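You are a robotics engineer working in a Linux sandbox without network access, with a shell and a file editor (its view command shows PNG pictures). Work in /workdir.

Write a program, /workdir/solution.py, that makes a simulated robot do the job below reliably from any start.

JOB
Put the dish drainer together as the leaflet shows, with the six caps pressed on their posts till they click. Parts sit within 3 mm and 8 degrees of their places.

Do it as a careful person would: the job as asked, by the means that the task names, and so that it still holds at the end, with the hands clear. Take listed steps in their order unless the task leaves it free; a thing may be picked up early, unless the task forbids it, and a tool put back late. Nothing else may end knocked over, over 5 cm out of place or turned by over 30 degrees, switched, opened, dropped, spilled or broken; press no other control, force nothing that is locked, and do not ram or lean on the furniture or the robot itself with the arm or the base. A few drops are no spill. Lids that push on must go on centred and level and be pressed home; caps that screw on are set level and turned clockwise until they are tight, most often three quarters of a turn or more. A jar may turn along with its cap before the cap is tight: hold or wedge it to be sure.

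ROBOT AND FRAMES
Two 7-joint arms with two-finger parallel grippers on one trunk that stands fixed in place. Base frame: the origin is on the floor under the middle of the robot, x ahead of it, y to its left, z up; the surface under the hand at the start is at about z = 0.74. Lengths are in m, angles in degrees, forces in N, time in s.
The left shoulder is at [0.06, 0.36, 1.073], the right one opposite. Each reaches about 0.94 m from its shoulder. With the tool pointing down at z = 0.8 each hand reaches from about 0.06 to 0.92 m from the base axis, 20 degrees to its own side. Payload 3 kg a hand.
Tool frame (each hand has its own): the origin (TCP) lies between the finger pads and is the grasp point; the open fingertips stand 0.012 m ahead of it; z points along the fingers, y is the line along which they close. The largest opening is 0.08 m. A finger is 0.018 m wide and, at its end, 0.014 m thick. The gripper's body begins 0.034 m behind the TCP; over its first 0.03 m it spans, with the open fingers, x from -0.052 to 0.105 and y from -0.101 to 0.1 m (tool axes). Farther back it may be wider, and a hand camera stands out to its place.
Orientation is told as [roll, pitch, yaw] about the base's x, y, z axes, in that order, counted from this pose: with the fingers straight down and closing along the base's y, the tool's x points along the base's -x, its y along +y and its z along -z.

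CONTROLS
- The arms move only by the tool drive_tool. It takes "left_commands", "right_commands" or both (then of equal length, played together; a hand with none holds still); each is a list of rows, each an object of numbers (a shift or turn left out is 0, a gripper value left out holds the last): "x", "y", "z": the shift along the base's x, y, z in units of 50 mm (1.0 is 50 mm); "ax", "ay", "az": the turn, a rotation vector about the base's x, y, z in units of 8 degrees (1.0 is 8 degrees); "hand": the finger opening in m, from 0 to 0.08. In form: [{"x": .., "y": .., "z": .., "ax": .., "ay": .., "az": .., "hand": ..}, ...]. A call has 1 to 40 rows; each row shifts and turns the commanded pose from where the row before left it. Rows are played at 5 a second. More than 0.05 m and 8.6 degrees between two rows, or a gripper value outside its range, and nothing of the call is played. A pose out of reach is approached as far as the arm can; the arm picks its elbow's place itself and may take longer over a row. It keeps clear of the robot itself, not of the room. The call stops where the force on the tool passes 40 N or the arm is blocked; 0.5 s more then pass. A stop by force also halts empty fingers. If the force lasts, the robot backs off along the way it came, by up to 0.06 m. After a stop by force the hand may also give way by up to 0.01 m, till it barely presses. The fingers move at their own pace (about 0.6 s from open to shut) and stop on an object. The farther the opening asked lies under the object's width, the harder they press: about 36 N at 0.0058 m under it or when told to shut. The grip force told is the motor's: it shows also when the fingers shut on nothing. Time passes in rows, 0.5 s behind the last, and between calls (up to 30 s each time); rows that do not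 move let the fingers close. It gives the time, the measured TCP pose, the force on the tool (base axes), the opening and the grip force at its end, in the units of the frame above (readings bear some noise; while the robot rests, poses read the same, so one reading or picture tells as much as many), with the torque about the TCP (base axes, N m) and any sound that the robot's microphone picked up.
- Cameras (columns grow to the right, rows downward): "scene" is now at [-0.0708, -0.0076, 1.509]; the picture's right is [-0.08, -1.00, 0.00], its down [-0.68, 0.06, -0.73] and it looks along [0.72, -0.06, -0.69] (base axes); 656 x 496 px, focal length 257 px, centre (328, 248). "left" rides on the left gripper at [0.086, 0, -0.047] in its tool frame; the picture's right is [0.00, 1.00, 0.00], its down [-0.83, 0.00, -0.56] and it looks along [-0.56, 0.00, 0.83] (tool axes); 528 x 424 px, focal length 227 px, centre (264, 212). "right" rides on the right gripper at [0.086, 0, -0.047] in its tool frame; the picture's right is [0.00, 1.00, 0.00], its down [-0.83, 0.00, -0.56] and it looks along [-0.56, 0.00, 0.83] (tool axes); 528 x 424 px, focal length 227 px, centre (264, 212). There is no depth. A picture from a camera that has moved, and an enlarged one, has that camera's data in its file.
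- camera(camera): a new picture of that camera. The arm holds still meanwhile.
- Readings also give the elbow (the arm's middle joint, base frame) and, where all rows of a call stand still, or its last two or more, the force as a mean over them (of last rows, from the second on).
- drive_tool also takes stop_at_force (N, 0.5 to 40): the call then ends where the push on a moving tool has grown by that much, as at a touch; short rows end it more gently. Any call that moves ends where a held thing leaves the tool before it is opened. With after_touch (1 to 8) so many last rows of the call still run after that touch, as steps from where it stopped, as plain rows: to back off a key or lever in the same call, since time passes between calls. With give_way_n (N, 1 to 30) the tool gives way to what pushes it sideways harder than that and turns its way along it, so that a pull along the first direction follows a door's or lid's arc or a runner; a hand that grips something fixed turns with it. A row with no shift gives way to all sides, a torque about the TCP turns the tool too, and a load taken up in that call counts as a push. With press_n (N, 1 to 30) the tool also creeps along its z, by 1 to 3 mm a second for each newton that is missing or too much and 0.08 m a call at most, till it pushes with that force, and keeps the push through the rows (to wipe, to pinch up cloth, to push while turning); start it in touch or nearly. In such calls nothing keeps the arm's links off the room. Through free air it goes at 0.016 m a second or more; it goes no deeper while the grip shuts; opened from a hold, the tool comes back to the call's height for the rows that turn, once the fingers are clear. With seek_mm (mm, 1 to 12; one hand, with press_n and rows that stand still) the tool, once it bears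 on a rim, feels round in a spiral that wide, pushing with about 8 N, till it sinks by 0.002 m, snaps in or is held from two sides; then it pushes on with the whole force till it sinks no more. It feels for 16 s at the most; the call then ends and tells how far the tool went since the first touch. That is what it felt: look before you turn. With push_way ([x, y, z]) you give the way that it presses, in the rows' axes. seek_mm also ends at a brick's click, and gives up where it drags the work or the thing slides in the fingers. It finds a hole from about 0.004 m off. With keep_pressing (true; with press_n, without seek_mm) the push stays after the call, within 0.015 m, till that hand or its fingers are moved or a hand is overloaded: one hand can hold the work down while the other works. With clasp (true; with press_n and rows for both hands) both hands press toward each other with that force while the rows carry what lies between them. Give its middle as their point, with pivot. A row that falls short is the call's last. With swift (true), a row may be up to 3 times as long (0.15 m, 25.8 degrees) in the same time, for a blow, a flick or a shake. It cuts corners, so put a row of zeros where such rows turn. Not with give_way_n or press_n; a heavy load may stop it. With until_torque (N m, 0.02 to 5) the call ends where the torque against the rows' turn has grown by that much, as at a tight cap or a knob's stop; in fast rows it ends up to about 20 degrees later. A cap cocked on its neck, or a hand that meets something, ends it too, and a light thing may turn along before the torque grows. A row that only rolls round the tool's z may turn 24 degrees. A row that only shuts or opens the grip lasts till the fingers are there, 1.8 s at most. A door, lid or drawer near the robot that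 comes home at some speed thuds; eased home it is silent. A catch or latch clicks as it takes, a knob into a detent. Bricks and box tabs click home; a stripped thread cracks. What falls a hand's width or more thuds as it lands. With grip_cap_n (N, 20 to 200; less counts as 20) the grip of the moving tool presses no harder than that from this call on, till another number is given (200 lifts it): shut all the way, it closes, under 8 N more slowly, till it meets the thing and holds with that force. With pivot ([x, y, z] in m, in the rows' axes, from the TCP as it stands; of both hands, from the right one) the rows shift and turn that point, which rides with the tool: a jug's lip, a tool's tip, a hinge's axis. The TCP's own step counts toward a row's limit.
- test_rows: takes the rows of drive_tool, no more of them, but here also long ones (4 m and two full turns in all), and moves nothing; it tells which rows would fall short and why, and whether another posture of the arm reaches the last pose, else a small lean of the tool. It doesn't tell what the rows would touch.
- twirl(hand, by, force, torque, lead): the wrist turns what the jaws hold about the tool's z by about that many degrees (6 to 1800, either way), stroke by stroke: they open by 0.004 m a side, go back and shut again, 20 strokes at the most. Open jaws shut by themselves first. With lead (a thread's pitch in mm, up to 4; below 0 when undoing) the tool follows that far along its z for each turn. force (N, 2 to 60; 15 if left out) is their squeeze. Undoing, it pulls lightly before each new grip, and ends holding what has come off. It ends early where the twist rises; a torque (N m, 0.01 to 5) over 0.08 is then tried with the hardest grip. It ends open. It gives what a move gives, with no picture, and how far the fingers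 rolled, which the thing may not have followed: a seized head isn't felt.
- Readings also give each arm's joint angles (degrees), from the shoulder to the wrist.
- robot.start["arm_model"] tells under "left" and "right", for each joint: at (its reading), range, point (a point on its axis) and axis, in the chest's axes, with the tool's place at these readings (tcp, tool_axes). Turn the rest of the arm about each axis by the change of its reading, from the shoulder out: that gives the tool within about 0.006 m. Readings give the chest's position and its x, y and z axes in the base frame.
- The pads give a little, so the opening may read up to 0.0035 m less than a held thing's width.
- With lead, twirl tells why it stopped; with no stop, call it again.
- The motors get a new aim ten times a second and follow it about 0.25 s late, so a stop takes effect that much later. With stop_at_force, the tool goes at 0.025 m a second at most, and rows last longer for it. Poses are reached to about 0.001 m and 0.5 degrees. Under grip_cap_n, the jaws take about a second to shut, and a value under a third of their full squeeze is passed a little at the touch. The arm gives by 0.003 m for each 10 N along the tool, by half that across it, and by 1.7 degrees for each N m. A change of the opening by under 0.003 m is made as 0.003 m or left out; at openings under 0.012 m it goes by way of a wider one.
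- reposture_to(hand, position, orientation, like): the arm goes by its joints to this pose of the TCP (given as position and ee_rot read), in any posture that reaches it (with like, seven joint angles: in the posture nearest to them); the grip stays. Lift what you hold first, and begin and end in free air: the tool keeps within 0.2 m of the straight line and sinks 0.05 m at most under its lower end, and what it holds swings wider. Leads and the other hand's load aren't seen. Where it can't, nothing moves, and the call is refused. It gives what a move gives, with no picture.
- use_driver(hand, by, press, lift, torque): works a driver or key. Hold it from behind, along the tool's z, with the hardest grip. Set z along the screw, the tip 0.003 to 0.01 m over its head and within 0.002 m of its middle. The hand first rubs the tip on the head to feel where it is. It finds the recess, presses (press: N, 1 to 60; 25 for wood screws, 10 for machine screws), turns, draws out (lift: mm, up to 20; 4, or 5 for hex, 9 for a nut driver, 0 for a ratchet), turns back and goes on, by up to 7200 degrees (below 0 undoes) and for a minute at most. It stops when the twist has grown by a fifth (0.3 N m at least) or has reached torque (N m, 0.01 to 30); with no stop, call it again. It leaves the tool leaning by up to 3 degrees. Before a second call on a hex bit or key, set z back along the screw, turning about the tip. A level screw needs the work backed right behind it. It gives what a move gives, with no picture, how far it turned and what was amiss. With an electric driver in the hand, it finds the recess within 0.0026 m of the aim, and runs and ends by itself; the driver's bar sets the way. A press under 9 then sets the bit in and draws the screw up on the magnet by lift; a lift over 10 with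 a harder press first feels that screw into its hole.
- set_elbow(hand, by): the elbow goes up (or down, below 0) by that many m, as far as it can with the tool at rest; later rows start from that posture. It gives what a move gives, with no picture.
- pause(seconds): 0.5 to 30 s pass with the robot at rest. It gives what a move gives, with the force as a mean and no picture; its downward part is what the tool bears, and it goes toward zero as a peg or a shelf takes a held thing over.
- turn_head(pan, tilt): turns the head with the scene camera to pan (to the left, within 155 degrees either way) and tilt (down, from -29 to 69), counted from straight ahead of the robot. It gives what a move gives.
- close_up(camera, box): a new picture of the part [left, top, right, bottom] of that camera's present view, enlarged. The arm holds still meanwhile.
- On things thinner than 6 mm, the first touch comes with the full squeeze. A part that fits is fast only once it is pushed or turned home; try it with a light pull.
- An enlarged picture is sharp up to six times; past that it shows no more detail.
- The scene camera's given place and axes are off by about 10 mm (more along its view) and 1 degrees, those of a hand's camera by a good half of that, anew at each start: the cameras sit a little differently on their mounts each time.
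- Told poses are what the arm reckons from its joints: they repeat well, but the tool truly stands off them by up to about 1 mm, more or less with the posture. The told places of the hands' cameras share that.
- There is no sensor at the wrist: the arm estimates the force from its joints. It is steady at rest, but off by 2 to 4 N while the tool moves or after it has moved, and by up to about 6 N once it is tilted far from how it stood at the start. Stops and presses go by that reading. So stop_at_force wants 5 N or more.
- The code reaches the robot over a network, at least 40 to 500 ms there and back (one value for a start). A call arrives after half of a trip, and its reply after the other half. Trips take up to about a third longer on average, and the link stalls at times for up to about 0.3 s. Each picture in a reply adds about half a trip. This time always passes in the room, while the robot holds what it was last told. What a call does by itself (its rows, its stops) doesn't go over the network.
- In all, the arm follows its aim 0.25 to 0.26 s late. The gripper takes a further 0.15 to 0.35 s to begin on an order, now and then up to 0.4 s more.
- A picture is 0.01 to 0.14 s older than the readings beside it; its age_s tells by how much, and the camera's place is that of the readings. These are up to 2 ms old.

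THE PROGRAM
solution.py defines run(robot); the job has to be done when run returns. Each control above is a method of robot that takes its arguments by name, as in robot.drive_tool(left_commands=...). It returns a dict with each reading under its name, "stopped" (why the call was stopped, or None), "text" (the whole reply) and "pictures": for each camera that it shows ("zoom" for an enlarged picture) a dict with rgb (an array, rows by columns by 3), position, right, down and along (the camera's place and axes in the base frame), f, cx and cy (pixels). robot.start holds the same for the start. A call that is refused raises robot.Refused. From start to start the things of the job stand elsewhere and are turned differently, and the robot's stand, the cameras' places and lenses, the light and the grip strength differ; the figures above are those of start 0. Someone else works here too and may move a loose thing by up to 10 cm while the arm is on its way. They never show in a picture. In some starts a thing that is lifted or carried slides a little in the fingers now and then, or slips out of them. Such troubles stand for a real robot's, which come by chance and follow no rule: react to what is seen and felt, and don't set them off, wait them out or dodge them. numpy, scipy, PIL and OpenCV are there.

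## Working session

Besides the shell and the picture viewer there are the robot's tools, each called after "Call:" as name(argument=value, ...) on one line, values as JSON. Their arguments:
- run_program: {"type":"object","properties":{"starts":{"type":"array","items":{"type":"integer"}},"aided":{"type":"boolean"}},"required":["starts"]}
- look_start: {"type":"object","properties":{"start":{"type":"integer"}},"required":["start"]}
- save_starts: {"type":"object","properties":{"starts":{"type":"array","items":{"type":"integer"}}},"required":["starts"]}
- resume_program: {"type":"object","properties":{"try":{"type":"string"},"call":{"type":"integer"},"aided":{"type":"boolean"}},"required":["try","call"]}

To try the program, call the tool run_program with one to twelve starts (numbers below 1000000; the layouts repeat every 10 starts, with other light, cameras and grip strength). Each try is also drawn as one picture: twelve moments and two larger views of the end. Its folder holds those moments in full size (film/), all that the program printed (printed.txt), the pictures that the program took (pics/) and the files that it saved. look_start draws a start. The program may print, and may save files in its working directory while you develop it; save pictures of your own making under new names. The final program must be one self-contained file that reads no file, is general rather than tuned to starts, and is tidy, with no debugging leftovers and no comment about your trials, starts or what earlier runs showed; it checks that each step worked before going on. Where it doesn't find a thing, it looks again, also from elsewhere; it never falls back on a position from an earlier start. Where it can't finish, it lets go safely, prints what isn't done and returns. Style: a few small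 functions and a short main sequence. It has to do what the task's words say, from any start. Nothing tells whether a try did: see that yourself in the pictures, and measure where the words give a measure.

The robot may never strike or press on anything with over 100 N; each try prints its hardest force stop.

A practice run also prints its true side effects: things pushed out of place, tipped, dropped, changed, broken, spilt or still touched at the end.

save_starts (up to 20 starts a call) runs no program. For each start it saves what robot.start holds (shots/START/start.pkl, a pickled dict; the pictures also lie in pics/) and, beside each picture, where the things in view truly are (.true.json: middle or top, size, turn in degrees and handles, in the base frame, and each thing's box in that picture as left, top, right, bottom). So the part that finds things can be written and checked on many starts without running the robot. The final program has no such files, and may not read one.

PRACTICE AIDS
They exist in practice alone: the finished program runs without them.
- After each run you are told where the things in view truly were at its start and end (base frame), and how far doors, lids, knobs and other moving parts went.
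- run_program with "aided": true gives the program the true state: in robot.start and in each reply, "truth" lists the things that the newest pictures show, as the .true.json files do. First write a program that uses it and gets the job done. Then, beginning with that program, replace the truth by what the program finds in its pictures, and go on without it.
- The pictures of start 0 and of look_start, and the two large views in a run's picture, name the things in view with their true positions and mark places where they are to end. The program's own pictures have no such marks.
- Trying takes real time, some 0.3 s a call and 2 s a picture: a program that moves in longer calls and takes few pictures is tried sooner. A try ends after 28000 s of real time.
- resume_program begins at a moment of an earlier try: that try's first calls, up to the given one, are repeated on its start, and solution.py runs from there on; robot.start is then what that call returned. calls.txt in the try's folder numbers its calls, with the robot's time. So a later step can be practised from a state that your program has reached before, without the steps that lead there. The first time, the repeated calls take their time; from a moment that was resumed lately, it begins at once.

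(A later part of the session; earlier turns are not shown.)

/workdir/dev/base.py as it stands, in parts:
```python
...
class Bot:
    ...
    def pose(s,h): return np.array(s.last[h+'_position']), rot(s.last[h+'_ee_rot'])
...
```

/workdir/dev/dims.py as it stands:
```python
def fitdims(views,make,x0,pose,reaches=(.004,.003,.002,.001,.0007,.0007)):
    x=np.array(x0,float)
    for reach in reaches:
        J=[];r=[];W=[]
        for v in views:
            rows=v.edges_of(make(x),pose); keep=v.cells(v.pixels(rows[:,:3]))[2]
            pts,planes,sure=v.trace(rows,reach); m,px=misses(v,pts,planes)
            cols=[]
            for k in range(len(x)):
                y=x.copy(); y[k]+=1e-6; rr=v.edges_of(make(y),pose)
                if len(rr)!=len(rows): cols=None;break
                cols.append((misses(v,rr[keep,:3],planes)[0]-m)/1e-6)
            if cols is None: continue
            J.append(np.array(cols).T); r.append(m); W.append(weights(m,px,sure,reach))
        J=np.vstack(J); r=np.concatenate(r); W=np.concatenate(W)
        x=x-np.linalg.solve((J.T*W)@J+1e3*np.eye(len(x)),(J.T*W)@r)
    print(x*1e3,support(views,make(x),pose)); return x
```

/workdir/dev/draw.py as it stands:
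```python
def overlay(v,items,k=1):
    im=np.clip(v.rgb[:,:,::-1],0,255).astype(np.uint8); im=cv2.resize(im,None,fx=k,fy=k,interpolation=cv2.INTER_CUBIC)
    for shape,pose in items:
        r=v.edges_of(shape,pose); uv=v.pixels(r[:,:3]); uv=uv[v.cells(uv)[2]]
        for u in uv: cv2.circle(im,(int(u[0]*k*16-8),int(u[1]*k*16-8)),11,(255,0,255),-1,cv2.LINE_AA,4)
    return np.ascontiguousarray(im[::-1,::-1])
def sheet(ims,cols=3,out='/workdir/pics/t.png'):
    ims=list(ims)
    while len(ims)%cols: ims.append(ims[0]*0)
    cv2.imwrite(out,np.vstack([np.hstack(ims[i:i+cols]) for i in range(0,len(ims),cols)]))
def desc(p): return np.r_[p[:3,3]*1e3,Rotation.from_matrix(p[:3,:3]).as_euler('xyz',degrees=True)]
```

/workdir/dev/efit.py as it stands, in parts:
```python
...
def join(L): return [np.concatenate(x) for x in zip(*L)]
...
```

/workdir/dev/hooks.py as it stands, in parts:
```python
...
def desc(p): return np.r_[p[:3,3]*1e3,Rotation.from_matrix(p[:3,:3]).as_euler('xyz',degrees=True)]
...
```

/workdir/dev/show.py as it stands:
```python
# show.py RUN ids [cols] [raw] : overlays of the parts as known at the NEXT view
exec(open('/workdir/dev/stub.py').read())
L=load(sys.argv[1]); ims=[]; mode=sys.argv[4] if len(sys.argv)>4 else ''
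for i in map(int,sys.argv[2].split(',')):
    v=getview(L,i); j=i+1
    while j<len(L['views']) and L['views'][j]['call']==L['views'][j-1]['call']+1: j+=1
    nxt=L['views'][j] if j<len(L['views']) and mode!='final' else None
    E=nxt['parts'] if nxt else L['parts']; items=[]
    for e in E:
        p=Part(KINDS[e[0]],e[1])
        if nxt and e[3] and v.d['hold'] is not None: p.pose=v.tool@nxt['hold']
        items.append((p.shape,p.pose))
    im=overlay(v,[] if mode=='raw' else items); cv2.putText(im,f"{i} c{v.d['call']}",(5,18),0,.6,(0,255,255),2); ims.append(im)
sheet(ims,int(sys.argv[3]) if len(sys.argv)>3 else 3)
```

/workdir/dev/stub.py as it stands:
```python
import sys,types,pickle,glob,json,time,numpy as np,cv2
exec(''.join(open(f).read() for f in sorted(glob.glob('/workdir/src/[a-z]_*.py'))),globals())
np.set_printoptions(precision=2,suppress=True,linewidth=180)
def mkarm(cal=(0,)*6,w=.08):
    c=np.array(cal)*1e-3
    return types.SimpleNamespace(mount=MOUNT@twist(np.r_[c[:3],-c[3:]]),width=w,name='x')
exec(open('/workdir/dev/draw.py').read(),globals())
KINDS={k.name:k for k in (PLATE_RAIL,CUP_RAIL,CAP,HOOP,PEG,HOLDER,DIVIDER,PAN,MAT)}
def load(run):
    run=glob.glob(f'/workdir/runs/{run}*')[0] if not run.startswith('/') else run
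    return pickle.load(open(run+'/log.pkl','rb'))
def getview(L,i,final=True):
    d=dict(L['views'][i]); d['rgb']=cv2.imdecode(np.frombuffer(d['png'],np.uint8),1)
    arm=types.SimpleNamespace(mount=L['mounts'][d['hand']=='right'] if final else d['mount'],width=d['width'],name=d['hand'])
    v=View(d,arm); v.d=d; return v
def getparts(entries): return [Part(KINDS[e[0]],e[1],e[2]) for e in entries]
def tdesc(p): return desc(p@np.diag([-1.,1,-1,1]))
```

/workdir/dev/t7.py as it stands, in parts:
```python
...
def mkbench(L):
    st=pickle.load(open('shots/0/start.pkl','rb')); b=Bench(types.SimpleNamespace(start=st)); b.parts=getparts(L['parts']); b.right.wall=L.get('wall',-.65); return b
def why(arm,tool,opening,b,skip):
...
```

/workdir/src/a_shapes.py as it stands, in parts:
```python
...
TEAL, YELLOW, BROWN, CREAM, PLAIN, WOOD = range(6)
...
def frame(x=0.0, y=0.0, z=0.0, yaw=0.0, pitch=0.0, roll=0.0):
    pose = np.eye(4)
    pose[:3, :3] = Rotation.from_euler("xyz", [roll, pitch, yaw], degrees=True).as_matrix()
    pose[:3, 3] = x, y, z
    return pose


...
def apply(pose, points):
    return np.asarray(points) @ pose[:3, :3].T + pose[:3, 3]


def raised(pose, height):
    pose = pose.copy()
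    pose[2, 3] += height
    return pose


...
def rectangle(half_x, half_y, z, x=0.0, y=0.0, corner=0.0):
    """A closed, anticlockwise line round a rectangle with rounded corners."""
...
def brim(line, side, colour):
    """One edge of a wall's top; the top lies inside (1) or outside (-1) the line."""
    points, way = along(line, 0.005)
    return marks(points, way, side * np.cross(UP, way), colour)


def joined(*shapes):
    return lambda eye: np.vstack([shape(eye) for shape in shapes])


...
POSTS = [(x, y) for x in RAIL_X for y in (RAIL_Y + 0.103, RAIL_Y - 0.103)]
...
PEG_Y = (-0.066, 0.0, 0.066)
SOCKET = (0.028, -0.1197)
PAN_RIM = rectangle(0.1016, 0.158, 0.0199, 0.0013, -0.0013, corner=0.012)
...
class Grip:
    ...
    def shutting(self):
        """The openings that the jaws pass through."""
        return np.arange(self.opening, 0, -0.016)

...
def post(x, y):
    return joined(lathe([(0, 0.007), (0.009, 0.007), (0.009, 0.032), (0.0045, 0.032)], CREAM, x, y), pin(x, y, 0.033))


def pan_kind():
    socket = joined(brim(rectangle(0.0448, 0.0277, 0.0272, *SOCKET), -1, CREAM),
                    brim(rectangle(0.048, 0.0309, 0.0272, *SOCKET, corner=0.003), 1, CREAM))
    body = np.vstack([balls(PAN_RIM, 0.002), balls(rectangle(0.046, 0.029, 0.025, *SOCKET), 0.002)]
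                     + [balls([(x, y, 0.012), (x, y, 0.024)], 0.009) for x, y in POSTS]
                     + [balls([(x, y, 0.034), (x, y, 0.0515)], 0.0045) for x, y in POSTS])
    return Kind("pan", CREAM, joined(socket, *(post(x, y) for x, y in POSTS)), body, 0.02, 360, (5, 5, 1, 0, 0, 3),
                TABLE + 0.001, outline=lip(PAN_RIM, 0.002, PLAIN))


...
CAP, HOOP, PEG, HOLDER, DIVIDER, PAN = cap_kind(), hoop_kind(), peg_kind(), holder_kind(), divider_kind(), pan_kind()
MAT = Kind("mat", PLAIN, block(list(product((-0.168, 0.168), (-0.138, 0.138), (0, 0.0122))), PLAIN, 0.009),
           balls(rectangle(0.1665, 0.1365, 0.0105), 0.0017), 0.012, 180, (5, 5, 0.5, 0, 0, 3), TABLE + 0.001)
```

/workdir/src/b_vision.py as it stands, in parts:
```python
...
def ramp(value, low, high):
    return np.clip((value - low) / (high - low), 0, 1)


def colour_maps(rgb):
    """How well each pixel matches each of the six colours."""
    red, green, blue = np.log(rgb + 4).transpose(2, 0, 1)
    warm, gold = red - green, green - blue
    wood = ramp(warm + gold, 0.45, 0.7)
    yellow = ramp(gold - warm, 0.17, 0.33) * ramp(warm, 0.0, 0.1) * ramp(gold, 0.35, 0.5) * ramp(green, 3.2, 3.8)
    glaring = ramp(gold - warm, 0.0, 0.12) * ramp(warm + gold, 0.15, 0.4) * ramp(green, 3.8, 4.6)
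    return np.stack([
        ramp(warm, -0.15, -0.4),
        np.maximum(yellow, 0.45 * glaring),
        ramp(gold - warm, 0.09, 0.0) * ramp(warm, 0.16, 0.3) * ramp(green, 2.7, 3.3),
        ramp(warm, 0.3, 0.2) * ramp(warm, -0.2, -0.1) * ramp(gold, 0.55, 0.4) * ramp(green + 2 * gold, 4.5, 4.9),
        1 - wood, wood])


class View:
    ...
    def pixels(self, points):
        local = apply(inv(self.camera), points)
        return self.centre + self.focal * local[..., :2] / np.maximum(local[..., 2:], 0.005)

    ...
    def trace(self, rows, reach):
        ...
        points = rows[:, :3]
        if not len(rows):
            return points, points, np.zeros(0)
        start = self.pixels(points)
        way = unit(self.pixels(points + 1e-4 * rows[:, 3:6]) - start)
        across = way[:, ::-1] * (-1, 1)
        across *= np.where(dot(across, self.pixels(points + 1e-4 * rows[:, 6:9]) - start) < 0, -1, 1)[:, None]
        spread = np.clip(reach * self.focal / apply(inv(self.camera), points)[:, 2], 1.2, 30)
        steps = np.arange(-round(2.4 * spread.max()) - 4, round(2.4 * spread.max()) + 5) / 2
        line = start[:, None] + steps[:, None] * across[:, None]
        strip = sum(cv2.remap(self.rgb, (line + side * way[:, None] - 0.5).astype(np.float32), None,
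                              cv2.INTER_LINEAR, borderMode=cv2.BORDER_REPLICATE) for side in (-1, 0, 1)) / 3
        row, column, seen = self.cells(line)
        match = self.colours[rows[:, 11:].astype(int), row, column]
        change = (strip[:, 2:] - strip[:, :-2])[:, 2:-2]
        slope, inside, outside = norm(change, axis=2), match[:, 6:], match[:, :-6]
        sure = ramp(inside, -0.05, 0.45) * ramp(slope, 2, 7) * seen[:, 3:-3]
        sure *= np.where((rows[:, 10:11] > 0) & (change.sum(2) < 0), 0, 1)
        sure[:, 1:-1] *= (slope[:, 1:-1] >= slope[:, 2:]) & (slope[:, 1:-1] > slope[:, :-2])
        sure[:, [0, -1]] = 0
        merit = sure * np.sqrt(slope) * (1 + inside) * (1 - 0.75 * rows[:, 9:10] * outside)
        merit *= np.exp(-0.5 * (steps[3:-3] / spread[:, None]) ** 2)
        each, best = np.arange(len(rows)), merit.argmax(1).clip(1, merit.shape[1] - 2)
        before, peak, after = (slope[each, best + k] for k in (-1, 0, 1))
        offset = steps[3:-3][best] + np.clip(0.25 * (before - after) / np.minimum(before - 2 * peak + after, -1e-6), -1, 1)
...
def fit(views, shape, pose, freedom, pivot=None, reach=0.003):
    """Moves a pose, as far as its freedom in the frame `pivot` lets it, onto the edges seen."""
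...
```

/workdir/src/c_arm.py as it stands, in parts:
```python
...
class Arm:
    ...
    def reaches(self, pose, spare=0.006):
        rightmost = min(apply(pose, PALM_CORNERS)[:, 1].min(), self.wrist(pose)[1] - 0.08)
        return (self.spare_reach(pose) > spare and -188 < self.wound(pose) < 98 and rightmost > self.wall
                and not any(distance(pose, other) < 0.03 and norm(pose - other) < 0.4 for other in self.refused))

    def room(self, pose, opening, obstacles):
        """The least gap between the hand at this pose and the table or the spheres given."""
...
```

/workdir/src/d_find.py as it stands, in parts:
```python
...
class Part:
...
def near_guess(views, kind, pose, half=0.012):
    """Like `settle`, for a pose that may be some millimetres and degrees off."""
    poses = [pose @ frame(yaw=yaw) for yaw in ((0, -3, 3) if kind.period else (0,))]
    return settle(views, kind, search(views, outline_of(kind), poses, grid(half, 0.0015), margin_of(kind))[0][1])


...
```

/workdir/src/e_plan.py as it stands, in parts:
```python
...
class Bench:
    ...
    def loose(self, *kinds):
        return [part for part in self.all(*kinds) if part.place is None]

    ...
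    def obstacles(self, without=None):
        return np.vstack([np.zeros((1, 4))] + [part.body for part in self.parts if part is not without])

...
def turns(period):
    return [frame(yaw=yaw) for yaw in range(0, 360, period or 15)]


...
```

```bash
cd /workdir; cut -c1-210 runs/021_start23/log.txt | sed -n '3,200p' | grep -v "press\|width\|grasp\|correct" | head -70
```

```text
  pan 25 [-0.19 -0.3  -0.25  0.    0.    0.05] 0.62
pulled [ 4.85 -0.8  -0.05  0.    0.   -0.25] 0.59960073
plate rail left call 63 cost 6.0 [617.43 382.7  759.64   0.     0.   -89.58] 0.028 0.0 True
  follow [27] [-0.23 -0.86 -0.3   0.   -0.   -0.01] 0.61
  way 0.6 0.0 [726.11 100.05 787.08  -0.     0.15 -90.55]
   call 71 t 177.8 STOP stopped in row 5 (left hand): the held thing left the tool; the commanded pose is now the measured one
TROUBLE the left arm was stopped on its way call 71
  relocate [29, 30, 31] [645.91 284.24 827.     0.05   0.     0.5 ] [array([622.97, 363.13, 744.3 ,  -0.  ,  -0.  ,   0.6 ])]
plate rail left call 81 cost 3.4 [622.71 388.12 758.8    0.    -0.   -89.4 ] 0.028 0.0 True
  follow [32] [-0.68 -1.26  0.36  0.   -0.    0.02] 0.62
  way 0.6 0.0 [726.11  99.68 787.01  -0.    -0.15 -90.55]
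  pan 34 [-0.55 -0.37 -0.14 -0.    0.   -0.  ] 0.61
  seat [34, 35] [ 0.11 -0.03  0.   -0.    0.    0.  ] 0.49
  hold [ 0.28 -0.    0.   -0.24 -0.79  0.22] 0.35 loose [-0.06 -0.02  0.4  -0.22  0.23  0.01] 0.36
  short 0.1 [0.38 0.34]  [-0.8, 1.9, 2.2]
  pan 36 [ 0.06  0.03 -0.19  0.    0.    0.09] 0.65
  inspect [36, 37] [ 0.1  -0.14 -0.21  0.    0.   -0.16] 0.53 [ 0.07 -0.11 -0.26  0.08  0.   -0.18] 0.53
plate rail left call 100 cost 3.8 [671.15 396.05 761.13   0.   -10.   -89.59] 0.036 0.0 True
  follow [38] [ 0.11 -0.69 -0.65  0.   -0.    0.  ] 0.51
  way 1.4 0.0 [647.62 112.75 788.98  -0.    -9.95 -90.46]
  pan 40 [ 0.39 -0.43  0.2   0.   -0.    0.02] 0.69
  seat [40, 41] [-0.06 -0.01  0.    0.    0.    0.03] 0.49
  hold [-0.49  0.09  0.    0.1  -0.15  0.27] 0.3 loose [-0.2  -0.02  0.39  0.13  0.22  0.02] 0.31
  short -0.1 [-0.03  0.32]  [-2.5, -0.7, 1.5]
  pan 42 [-0.49 -0.06  0.16  0.   -0.    0.03] 0.58
  inspect [42, 43] [ 0.01  0.1  -0.5  -0.   -0.    0.13] 0.38 [ 0.06  0.05 -0.55 -0.01 -0.14  0.15] 0.38
draw [  0.    25.    28.35   0.   -20.     0.  ] 0.017281926134896358
  follow [44] [ 0.31  0.4  -0.16  0.   -0.   -0.12] 0.92
  follow [45] [ 0.97  0.12  0.11  0.   -0.    0.06] 0.92
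cup rail left call 126 cost 1.4 [656.51 383.77 759.43   0.     0.   -89.66] 0.036 0.0 True
  follow [46] [-0.55 -0.92  0.24  0.    0.    0.07] 0.61
  way 0.5 0.0 [575.36 100.68 787.37   0.    -0.09 -90.41]
  pan 48 [ 0.59 -0.05 -0.18  0.    0.   -0.07] 0.78
  seat [48, 49] [-0.23 -0.16 -0.    0.    0.   -0.  ] 0.43
  hold [-0.13 -0.13  0.    0.16 -0.18 -0.16] 0.44 loose [-0.06 -0.01  0.3   0.16  0.29  0.02] 0.44
  short 0.3 [-0.01  0.43]  [-0.7, 2.0, 5.3]
  pan 50 [-0.12  0.02  0.22  0.    0.    0.11] 0.71
  inspect [50, 51] [ 0.15  0.41 -0.31 -0.    0.    0.03] 0.37 [ 0.13  0.35 -0.   -0.3   0.08  0.03] 0.37
cap left call 145 cost 6.2 [ 643.61 -223.48  762.63   -0.    -18.    -30.  ] 0.032 0 True
  follow [52] [ 2.93  1.19 -1.28 -0.    0.   -0.  ] 0.78
  way 3.8 0.0 [726.29 176.62 803.67  -0.   -18.18 -90.37]
  pan 54 [-0.11 -0.16 -0.37  0.   -0.    0.13] 0.46
  seat [54, 55] [ 0.26 -0.1   0.   -0.    0.    0.  ] 0.72
  hold [-0.03 -0.17 -0.    0.06 -0.01 -0.02] 0.17 loose [ 0.46  0.2   1.45 -0.02  0.5   0.01] 0.2
  short 1.3 [0.31 0.02]  [-2.2, 1.0, 4.4]
   call 159 SOUND snap
  snapped True
  pan 56 [-0.25  0.07 -0.26 -0.   -0.   -0.15] 0.41
  inspect [56, 57] [ 0.1  -0.16  0.38  0.19 -0.13 -0.  ] 0.28 [ 0.1   0.04  0.57 -0.12 -0.13  0.  ] 0.27
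TROUBLE the cap is not in its place call 164
  relocate [58, 59, 60] [726.08 177.24 786.65   0.19  -0.13  -0.39] []
Traceback (most recent call last):
  File "solution.py", line 1332, in mount
    advance(bench, place)
    ~~~~~~~^^^^^^^^^^^^^^
  File "solution.py", line 1313, in advance
    return put(bench, arm, bench.goal)
  File "solution.py", line 1246, in put
    inspect(bench, arm, part, place)
    ~~~~~~~^^^^^^^^^^^^^^^^^^^^^^^^^
  File "solution.py", line 1236, in inspect
    raise Trouble(f"the {part.kind.name} is not in its place", part)
<run_path>.Trouble: the cap is not in its place

During handling of the above exception, another exception occurred:

Traceback (most recent call last):
  File "solution.py", line 1423, in run
    try: _run(_Spy(robot))
         ~~~~^^^^^^^^^^^^^
```

```bash
cd /workdir; grep -n -A24 "^holder" runs/021_start20/log.txt | cut -c1-200; grep -h "^cap\|TEST\|TROUBLE\|snapped" runs/021_start20/log.txt runs/021_start22/log.txt | cut -c1-420
```

```text
248:holder left call 422 cost 7.2 [849.77 309.62 823.78   0.    -0.     1.95] 0.016 0.0 True
249-  follow [135] [ 0.31 -0.62  0.01 -0.    0.    0.42] 0.75
250-  grasp 136 [-0.78  0.01  0.34 -0.19  0.06 -0.41] 0.57
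251-  width 0.003
252-  way 3.0 0.012 [ 630.86 -180.12  826.87   -0.     -0.06  -89.56]
253-  pan 137 [-0.13 -0.47  0.02  0.    0.   -0.22] 0.31
254-  seat [137, 138] [ 0.04 -0.04  0.    0.    0.    0.01] 0.04
255-  hold [ 0.1   1.79  0.    0.45  0.1  -0.17] 0.36 loose [-0.27 -0.13  0.64 -0.32  0.1   0.11] 0.41
256-  correct [ 0.52  2.48  0.09  0.36  0.06 -0.3 ]
257-   call 434 t 666.7 STOP stopped in row 7 (left hand): the force on the tool changed by as much as was asked; the commanded pose now lies on the row's line, as far along as th
258-  short 8.3 [ 0.86 -0.81]  [0.0, 3.3, -1.7]
259-  pan 139 [ 0.02  0.    0.02 -0.    0.   -0.01] 0.35
260-  seat [139, 140] [ 0.06  0.02  0.    0.   -0.    0.  ] 0.07
261-  hold [0.06 0.1  0.   0.01 0.11 0.29] 0.4 loose [-0.17 -0.15  0.39 -0.26  0.07  0.05] 0.43
262-  correct [ 0.4  -0.28 -0.16 -0.04  0.14  0.41]
263-   call 439 t 671.9 STOP stopped in row 7 (left hand): the force on the tool changed by as much as was asked; the commanded pose now lies on the row's line, as far along as th
264-  short 9.0 [0.34 0.18]  [-0.4, 3.0, -0.1]
265-  pan 141 [-0.21 -0.03  0.02 -0.    0.    0.04] 0.33
266-  seat [141, 142] [-0.23  0.04 -0.   -0.   -0.    0.02] 0.06
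267-  hold [ 0.09  0.2   0.    0.18 -0.14 -0.04] 0.44 loose [-0.17 -0.15  0.4  -0.27  0.05  0.05] 0.43
268-  correct [ 0.31 -1.23  0.56  0.28 -0.35  0.02]
269-   call 444 t 676.9 STOP stopped in row 7 (left hand): the force on the tool changed by as much as was asked; the commanded pose now lies on the row's line, as far along as th
270-  short 8.1 [ 0.69 -0.19]  [-0.1, 1.9, 0.8]
271-  pan 143 [ 0.01 -0.13  0.07 -0.    0.   -0.  ] 0.35
272-  seat [143, 144] [ 0.28  0.06  0.    0.    0.   -0.  ] 0.07
cap right call 124 cost 4.9 [ 639.93 -348.61  759.92    0.     -6.    -60.  ] 0.032 0 True
  snapped True
cap right call 146 cost 2.7 [ 796.75 -307.67  758.01    0.     -0.    -60.  ] 0.032 0 True
  snapped True
cap right call 167 cost 6.2 [ 792.08 -357.21  760.29    0.    -18.    -90.  ] 0.032 0 True
  snapped True
cap right call 188 cost 11.1 [ 733.47 -262.93  760.52   -0.     18.     90.  ] 0.032 0 True
  snapped True
cap right call 209 cost 12.0 [ 650.93 -549.2   754.8    -0.     12.     90.  ] 0.05 0.012000000000000004 True
  snapped True
cap right call 230 cost 13.2 [ 883.56 -358.78  760.23   -0.     36.    120.  ] 0.032 0 True
  snapped True
TROUBLE the holder does not go in call 460
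TROUBLE the holder does not go in call 492
TROUBLE the holder does not go in call 524
TROUBLE the holder does not go in call 556
cap right call 124 cost 7.2 [ 633.34 -264.95  761.35    0.    -18.    -30.  ] 0.032 0 True
  snapped True
cap right call 146 cost 2.8 [ 670.4  -280.18  759.08    0.      0.    -60.  ] 0.032 0 True
  snapped True
cap right call 167 cost 4.7 [ 839.42 -294.16  759.69    0.     -0.    -90.  ] 0.032 0 True
  snapped True
cap right call 188 cost 4.8 [ 764.92 -305.45  761.25    0.    -12.    -75.  ] 0.032 0 True
  snapped True
cap right call 208 cost 8.1 [ 845.65 -227.16  761.3    -0.    -12.     90.  ] 0.032 0 True
  snapped True
TROUBLE no way to put the cap in call 227
TROUBLE no way to put the cap in call 228
TROUBLE no way to put the cap in call 228
TROUBLE no way to put the cap in call 228
```

```bash
cd /workdir; python3 dev/show.py 021_start20 136,137,138,139,140,142 3; cp pics/t.png pics/t1.png; python3 dev/show.py 021_start23 34,35,53,54,55,57 3
```

```text
(no output)
```

View /workdir/pics/t1.png

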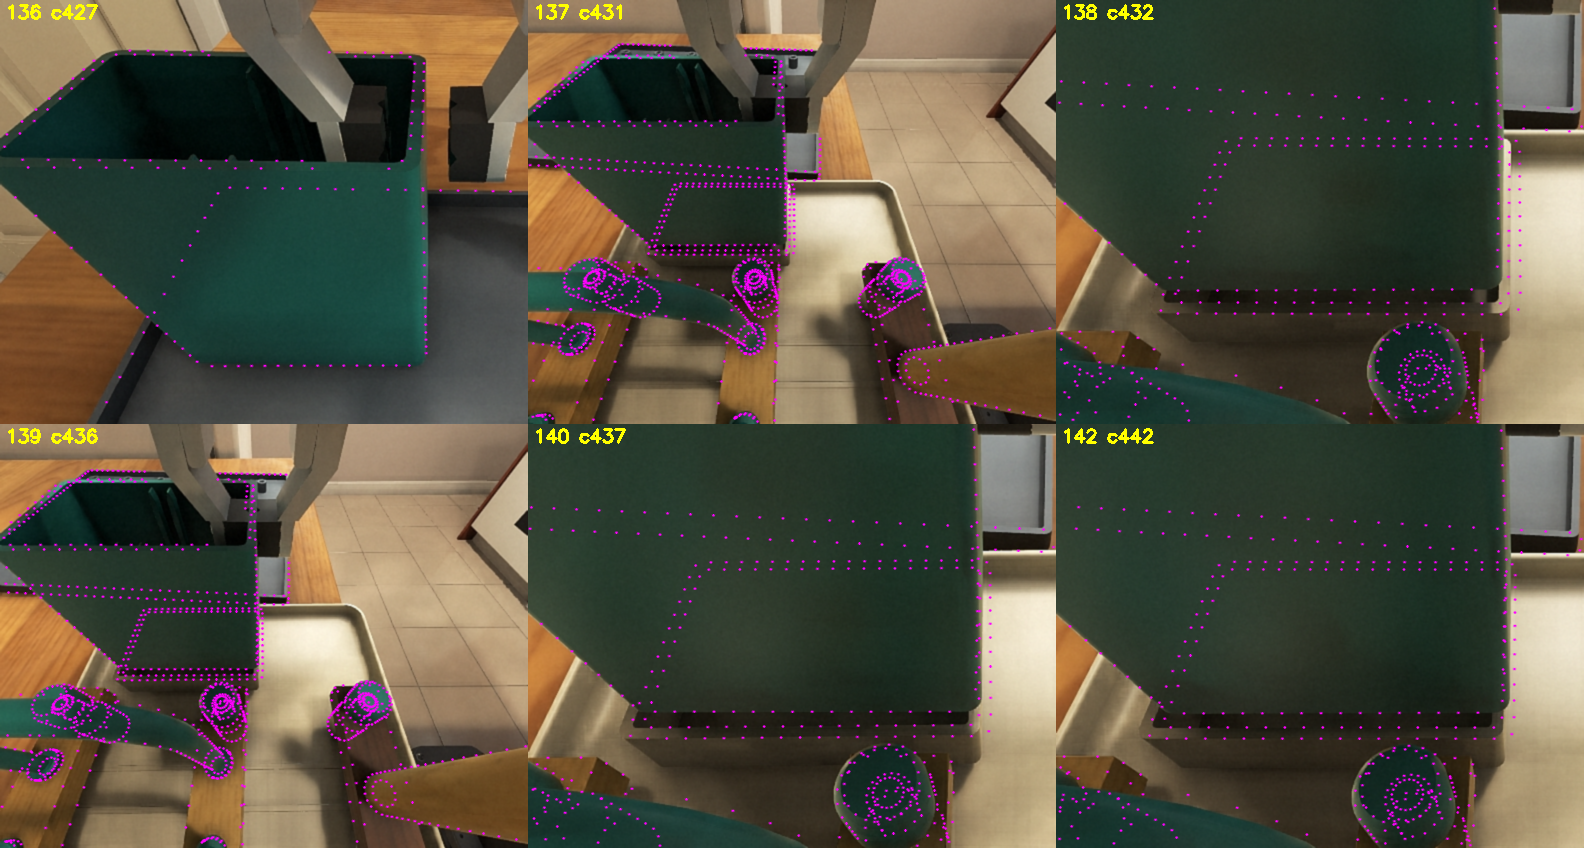

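View /workdir/pics/t.png

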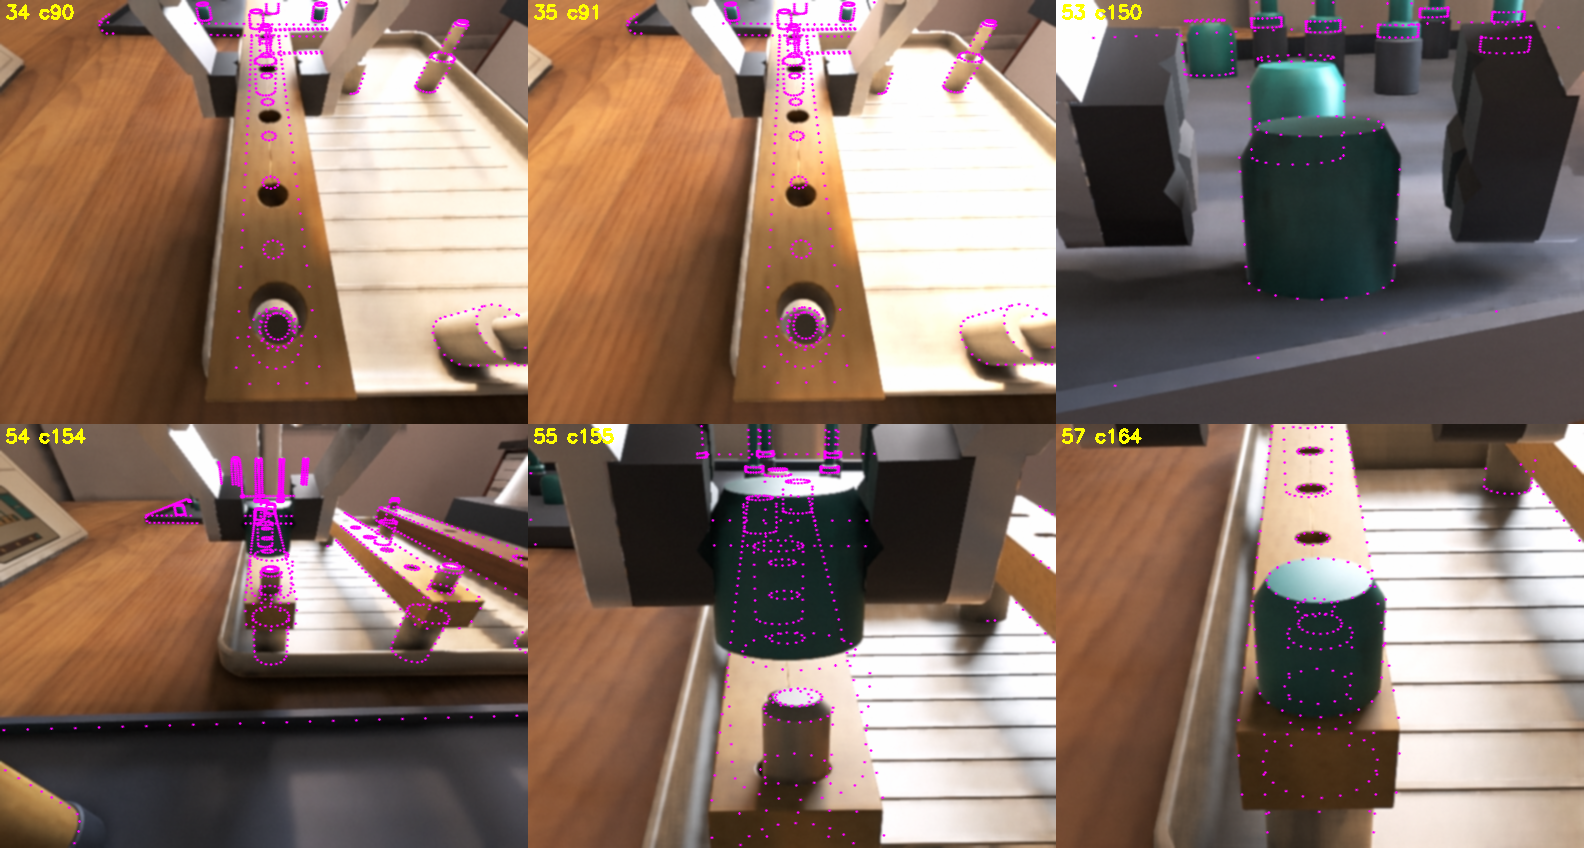

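```bash
cd /workdir; cat > dev/t11.py <<'E'
exec(open('/workdir/dev/stub.py').read()); exec(open('/workdir/dev/dims.py').read())
ims=[]
for r in ('021_start20','021_start22','021_start23'):
    L=load(r)
    ids=[i for i,d in enumerate(L['views'][:31]) if any(p[0]=='pan' for p in d['parts']) and d['hold'] is None]
    for i in [ids[0]-2,ids[0]-1]+ids[1:3]:
        v=getview(L,i); pan=[p[1] for p in L['views'][max(i+1,ids[0])]['parts'] if p[0]=='pan'][0]
        posts=joined(*(post(x,y) for x,y in POSTS))
        pan,s=near_guess([v],PAN,pan); pan,s=fit([v],posts,pan,(3,3,1,0,0,1))
        def make(x): return joined(brim(rectangle(x[2],x[3],0.0272,x[0],x[1]),-1,CREAM),brim(rectangle(x[4],x[5],0.0272,x[0],x[1],corner=0.003),1,CREAM))
        print(r,i,round(s,2),end=' '); x=fitdims([v],make,[.029,-.1197,.0448,.0277,.048,.0309],pan)
        c=v.pixels(apply(pan,(*SOCKET,.027))); im=overlay(v,[(make(x),pan),(posts,pan)],3); c=((v.size-c)*3).astype(int)
        im=cv2.copyMakeBorder(im,200,200,200,200,0); ims.append(im[c[1]+50:c[1]+350,c[0]+20:c[0]+380])
sheet(ims,4)
E
python3 dev/t11.py; cat > dev/t12.py <<'E'
exec(open('/workdir/dev/t7.py').read().split("if __name__")[0])
L=load(sys.argv[1]); b=mkbench(L); print(b.right.wall)
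for p in b.parts:
    if p.place is None and p.kind in (CAP,MAT,PAN,HOOP): print(p.kind.name,desc(p.pose).round())
p=b.loose(CAP)[0]
res=[]
for g in p.kind.grips:
    for t in turns(0):
        T=p.pose@t@g.start
        if b.right.reaches(T):
            ob=b.obstacles(p); res.append((min(b.right.room(raised(T,h),o,ob) for h,o in [*product([0],g.shutting),*product((0.012,0.025,0.045,0.07),g.shutting[:1])]),tdesc(T).round().tolist(),g.opening,g.slide,T))
res.sort(key=lambda r:-r[0])
for r in res[:6]: print(round(r[0]*1e3,1),r[1:4],why(b.right,r[4],r[2],b,p))
E
python3 dev/t12.py 021_start22
```

```text
021_start20 20 0.82 [  29.93 -120.29   44.27   27.15   48.37   31.9 ] 0.9206349
021_start20 21 0.81 [  29.64 -119.8    44.45   27.58   48.11   30.88] 0.9070534
021_start20 23 0.34 [   5.74 -118.78   71.63   26.12   71.02   29.11] 0.18476133
021_start20 24 0.83 [  29.82 -119.62   44.52   27.54   47.84   30.76] 0.8972075
021_start22 20 0.79 [  29.81 -120.01   44.15   27.08   48.45   32.12] 0.93650794
021_start22 21 0.75 [  29.77 -119.69   44.11   27.51   48.14   30.92] 0.9444444
021_start22 23 0.32 [  15.85 -134.82   64.82   43.84   62.18   47.01] 0.09037728
021_start22 24 0.81 [  29.77 -119.38   44.34   27.34   47.91   30.91] 0.8842182
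021_start23 22 0.67 [  29.98 -119.28   43.39   26.6    48.82   32.49] 0.9285714
021_start23 23 0.71 [  29.46 -118.99   43.3    26.94   48.5    31.05] 0.952
021_start23 25 0.2 [  11.07 -124.85   33.66   31.69   64.17   44.71] 0.21475297
021_start23 26 0.63 [  29.89 -119.04   43.69   26.87   47.99   31.28] 0.8548387
-0.6149470292996307
hoop [ 630. -396.  746.    0.   -0.   89.]
hoop [ 682. -396.  746.    0.    0.   90.]
hoop [ 734. -398.  746.   -0.   -0.   90.]
hoop [ 891. -398.  746.   -0.    1.   89.]
hoop [ 838. -398.  746.    0.    0.   89.]
hoop [ 788. -400.  745.   -0.   -0.   89.]
cap [ 822. -468.  746.   -0.   -0.   -0.]
mat [ 761. -339.  742.    0.   -0.   -0.]
mat [775. 328. 742.  -0.   0.  -0.]
pan [647. -13. 742.  -0.  -0.  -0.]
-0.4 ([814.0, -468.0, 763.0, -0.0, -18.0, 90.0], np.float64(0.041999999999999996), np.float64(0.008)) ([(np.float64(-0.4), 'mat', 6, 0), (np.float64(2.3), 'hoop', 2, 0)], np.float64(0.025), -103)
-0.5 ([814.0, -468.0, 763.0, 0.0, 18.0, -90.0], np.float64(0.041999999999999996), np.float64(-0.008)) ([(np.float64(-0.5), 'hoop', 4, 0), (np.float64(-0.4), 'hoop', 4, 0.012)], np.float64(0.025), 77)
-0.5 ([810.0, -468.0, 763.0, -0.0, -18.0, 90.0], np.float64(0.05), np.float64(0.012000000000000004)) ([(np.float64(-0.5), 'mat', 6, 0), (np.float64(1.8), 'hoop', 2, 0)], np.float64(0.029), -103)
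-1.4 ([814.0, -468.0, 762.0, 0.0, 12.0, -90.0], np.float64(0.041999999999999996), np.float64(-0.008)) ([(np.float64(-1.4), 'mat', 9, 0), (np.float64(-0.4), 'hoop', 4, 0)], np.float64(0.03), 79)
-1.4 ([814.0, -468.0, 762.0, -0.0, -12.0, 90.0], np.float64(0.041999999999999996), np.float64(0.008)) ([(np.float64(-1.4), 'mat', 6, 0), (np.float64(2.3), 'hoop', 2, 0)], np.float64(0.03), -101)
-1.4 ([810.0, -468.0, 762.0, -0.0, -12.0, 90.0], np.float64(0.05), np.float64(0.012000000000000004)) ([(np.float64(-1.4), 'mat', 6, 0), (np.float64(1.7), 'hoop', 2, 0)], np.float64(0.034), -101)Traceback (most recent call last):
  File "/workdir/dev/t11.py", line 14, in <module>
    sheet(ims,4)
    ~~~~~^^^^^^^
  File "<string>", line 10, in sheet
    return _nx.concatenate(arrs, 0, dtype=dtype, casting=casting)
           ~~~~~~~~~~~~~~~^^^^^^^^^^^^^^^^^^^^^^^^^^^^^^^^^^^^^^^
ValueError: all the input array dimensions except for the concatenation axis must match exactly, but along dimension 1, the array at index 0 has size 1440 and the array at index 1 has size 1309
```

View /workdir/pics/t.png

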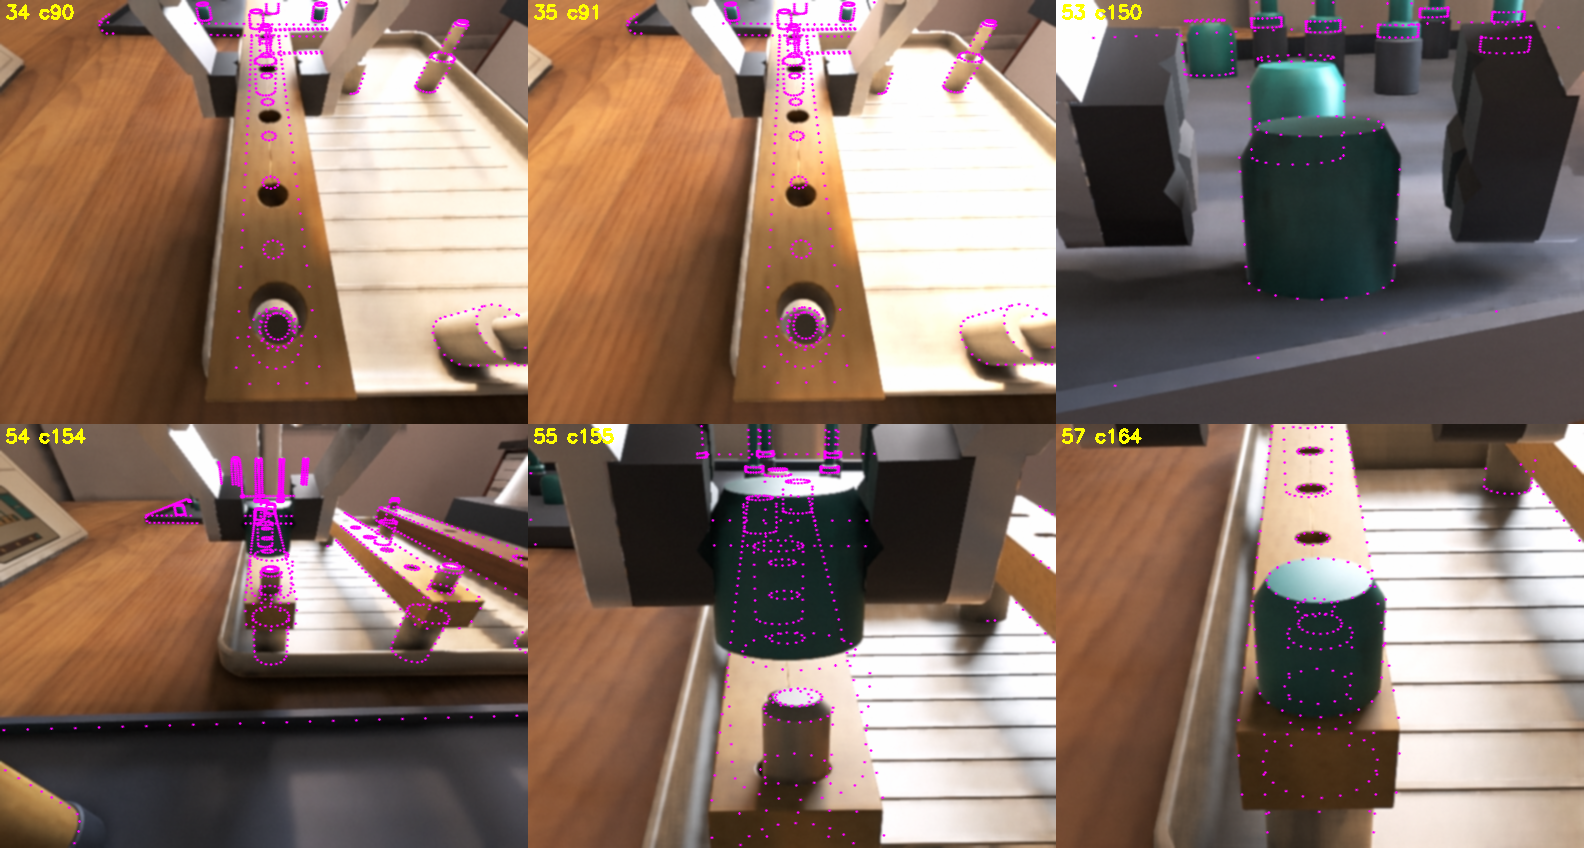

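```bash
cd /workdir; cat > dev/t13.py <<'E'
# support statistics over logged views: held part, newly placed part, pan; with a displaced control
exec(open('/workdir/dev/stub.py').read())
import collections
for r in sys.argv[1].split(','):
    L=load(r); R=collections.defaultdict(list); V=L['views']
    for i in range(27,len(V)-1):
        d,n=V[i],V[i+1]
        if n['call']==d['call']+1 or i>int(sys.argv[2]): continue
        v=getview(L,i); pair=[getview(L,i-1),v] if V[i-1]['call']==d['call']-1 else [v]
        if d['hold'] is not None:
            k=KINDS[[p[0] for p in d['parts'] if p[3]][0]]
            pose,s=fit(pair,k.shape,v.tool@d['hold'],(1,1,.02,1,1,1),v.tool); R[k.name+' held'].append((s,0))
        else:
            ch=[(a,b) for a,b in zip(d['parts'],n['parts']) if a[0] not in('pan','mat')]
            a,b=min(ch,key=lambda e:norm(e[1][1][:2,3]-v.tool[:2,3]))
            p=Part(KINDS[b[0]],b[1]); s=fit(pair,p.shape,p.pose,p.kind.freedom,reach=.0015)[1]
            c=near_guess(pair[:1],p.kind,frame(.018,.03)@p.pose)[1]
            R[p.kind.name+(' placed' if b[2] is not None else ' loose')].append((s,c))
    print(r,' | '.join(f"{k} {np.min(x,0)[0]:.2f}/{np.mean(x,0)[0]:.2f}"+(f" c{np.max(x,0)[1]:.2f}" if 'loose' in k else '') for k,x in sorted(R.items())))
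E
python3 dev/t13.py 021_start20,021_start22,021_start23 141
python3 - <<'E'
p='src/b_vision.py'; s=open(p).read()
s=s.replace('''        ramp(warm, -0.15, -0.4),
''','''        np.maximum(ramp(warm, -0.15, -0.4), 0.45 * ramp(warm, -0.03, -0.13) * ramp(gold - warm, 0.05, 0.15)),
''')
s=s.replace('''        slope, inside, outside = norm(change, axis=2), match[:, 6:], match[:, :-6]
''','''        deeper = np.minimum(np.arange(6, len(steps)) + round(self.focal / 120), len(steps) - 1)
        slope, inside, outside = norm(change, axis=2), np.maximum(match[:, 6:], match[:, deeper]), match[:, :-6]
''')
s=s.replace("steps = np.arange(-round(2.4 * spread.max()) - 4, round(2.4 * spread.max()) + 5) / 2","steps = np.arange(-round(2.4 * spread.max()) - 4, round(2.4 * spread.max()) + 5) / 2")
open(p,'w').write(s)
p='src/a_shapes.py'; s=open(p).read()
s=s.replace("SOCKET = (0.028, -0.1197)","SOCKET = (0.030, -0.1195)").replace("rectangle(0.0448, 0.0277, 0.0272, *SOCKET)","rectangle(0.0446, 0.0276, 0.0272, *SOCKET)").replace("rectangle(0.048, 0.0309, 0.0272","rectangle(0.0478, 0.0308, 0.0272")
open(p,'w').write(s)
E
python3 dev/t13.py 021_start20,021_start22,021_start23 141
```

```text
021_start20 cap held 0.53/0.65 | cap loose 0.52/0.73 c0.23 | cap placed 0.71/0.81 | cup rail held 0.44/0.44 | cup rail loose 0.74/0.87 c0.18 | cup rail placed 0.40/0.56 | holder held 0.37/0.38 | holder loose 0.45/0.59 c0.11 | hoop held 0.45/0.50 | hoop loose 0.52/0.62 c0.38 | hoop placed 0.48/0.54 | peg held 0.56/0.62 | peg loose 0.28/0.60 c0.29 | peg placed 0.82/0.83 | plate rail held 0.73/0.80 | plate rail loose 0.82/0.87 c0.22 | plate rail placed 0.87/0.89
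021_start22 cap held 0.43/0.63 | cap loose 0.25/0.67 c0.29 | cap placed 0.78/0.85 | cup rail held 0.37/0.37 | cup rail loose 0.56/0.81 c0.69 | cup rail placed 0.60/0.60 | peg loose 0.79/0.79 c0.13 | plate rail held 0.61/0.72 | plate rail loose 0.73/0.82 c0.78 | plate rail placed 0.80/0.85
021_start23 cap held 0.16/0.16 | cap loose 0.28/0.60 c0.10 | cup rail held 0.44/0.44 | cup rail loose 0.49/0.68 c0.19 | cup rail placed 0.37/0.37 | peg loose 0.48/0.48 c0.03 | plate rail held 0.30/0.32 | plate rail loose 0.02/0.44 c0.56 | plate rail placed 0.38/0.45
021_start20 cap held 0.75/0.81 | cap loose 0.60/0.78 c0.24 | cap placed 0.81/0.87 | cup rail held 0.55/0.55 | cup rail loose 0.84/0.91 c0.19 | cup rail placed 0.52/0.66 | holder held 0.73/0.75 | holder loose 0.70/0.72 c0.14 | hoop held 0.54/0.59 | hoop loose 0.57/0.64 c0.39 | hoop placed 0.65/0.67 | peg held 0.62/0.68 | peg loose 0.35/0.71 c0.31 | peg placed 0.86/0.87 | plate rail held 0.77/0.83 | plate rail loose 0.88/0.91 c0.26 | plate rail placed 0.90/0.91
021_start22 cap held 0.67/0.83 | cap loose 0.71/0.79 c0.27 | cap placed 0.90/0.91 | cup rail held 0.43/0.43 | cup rail loose 0.61/0.84 c0.70 | cup rail placed 0.64/0.64 | peg loose 0.78/0.78 c0.13 | plate rail held 0.64/0.76 | plate rail loose 0.78/0.85 c0.78 | plate rail placed 0.82/0.87
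021_start23 cap held 0.50/0.50 | cap loose 0.67/0.75 c0.14 | cup rail held 0.45/0.45 | cup rail loose 0.50/0.68 c0.19 | cup rail placed 0.38/0.38 | peg loose 0.59/0.59 c0.03 | plate rail held 0.32/0.35 | plate rail loose 0.02/0.45 c0.59 | plate rail placed 0.39/0.46
```

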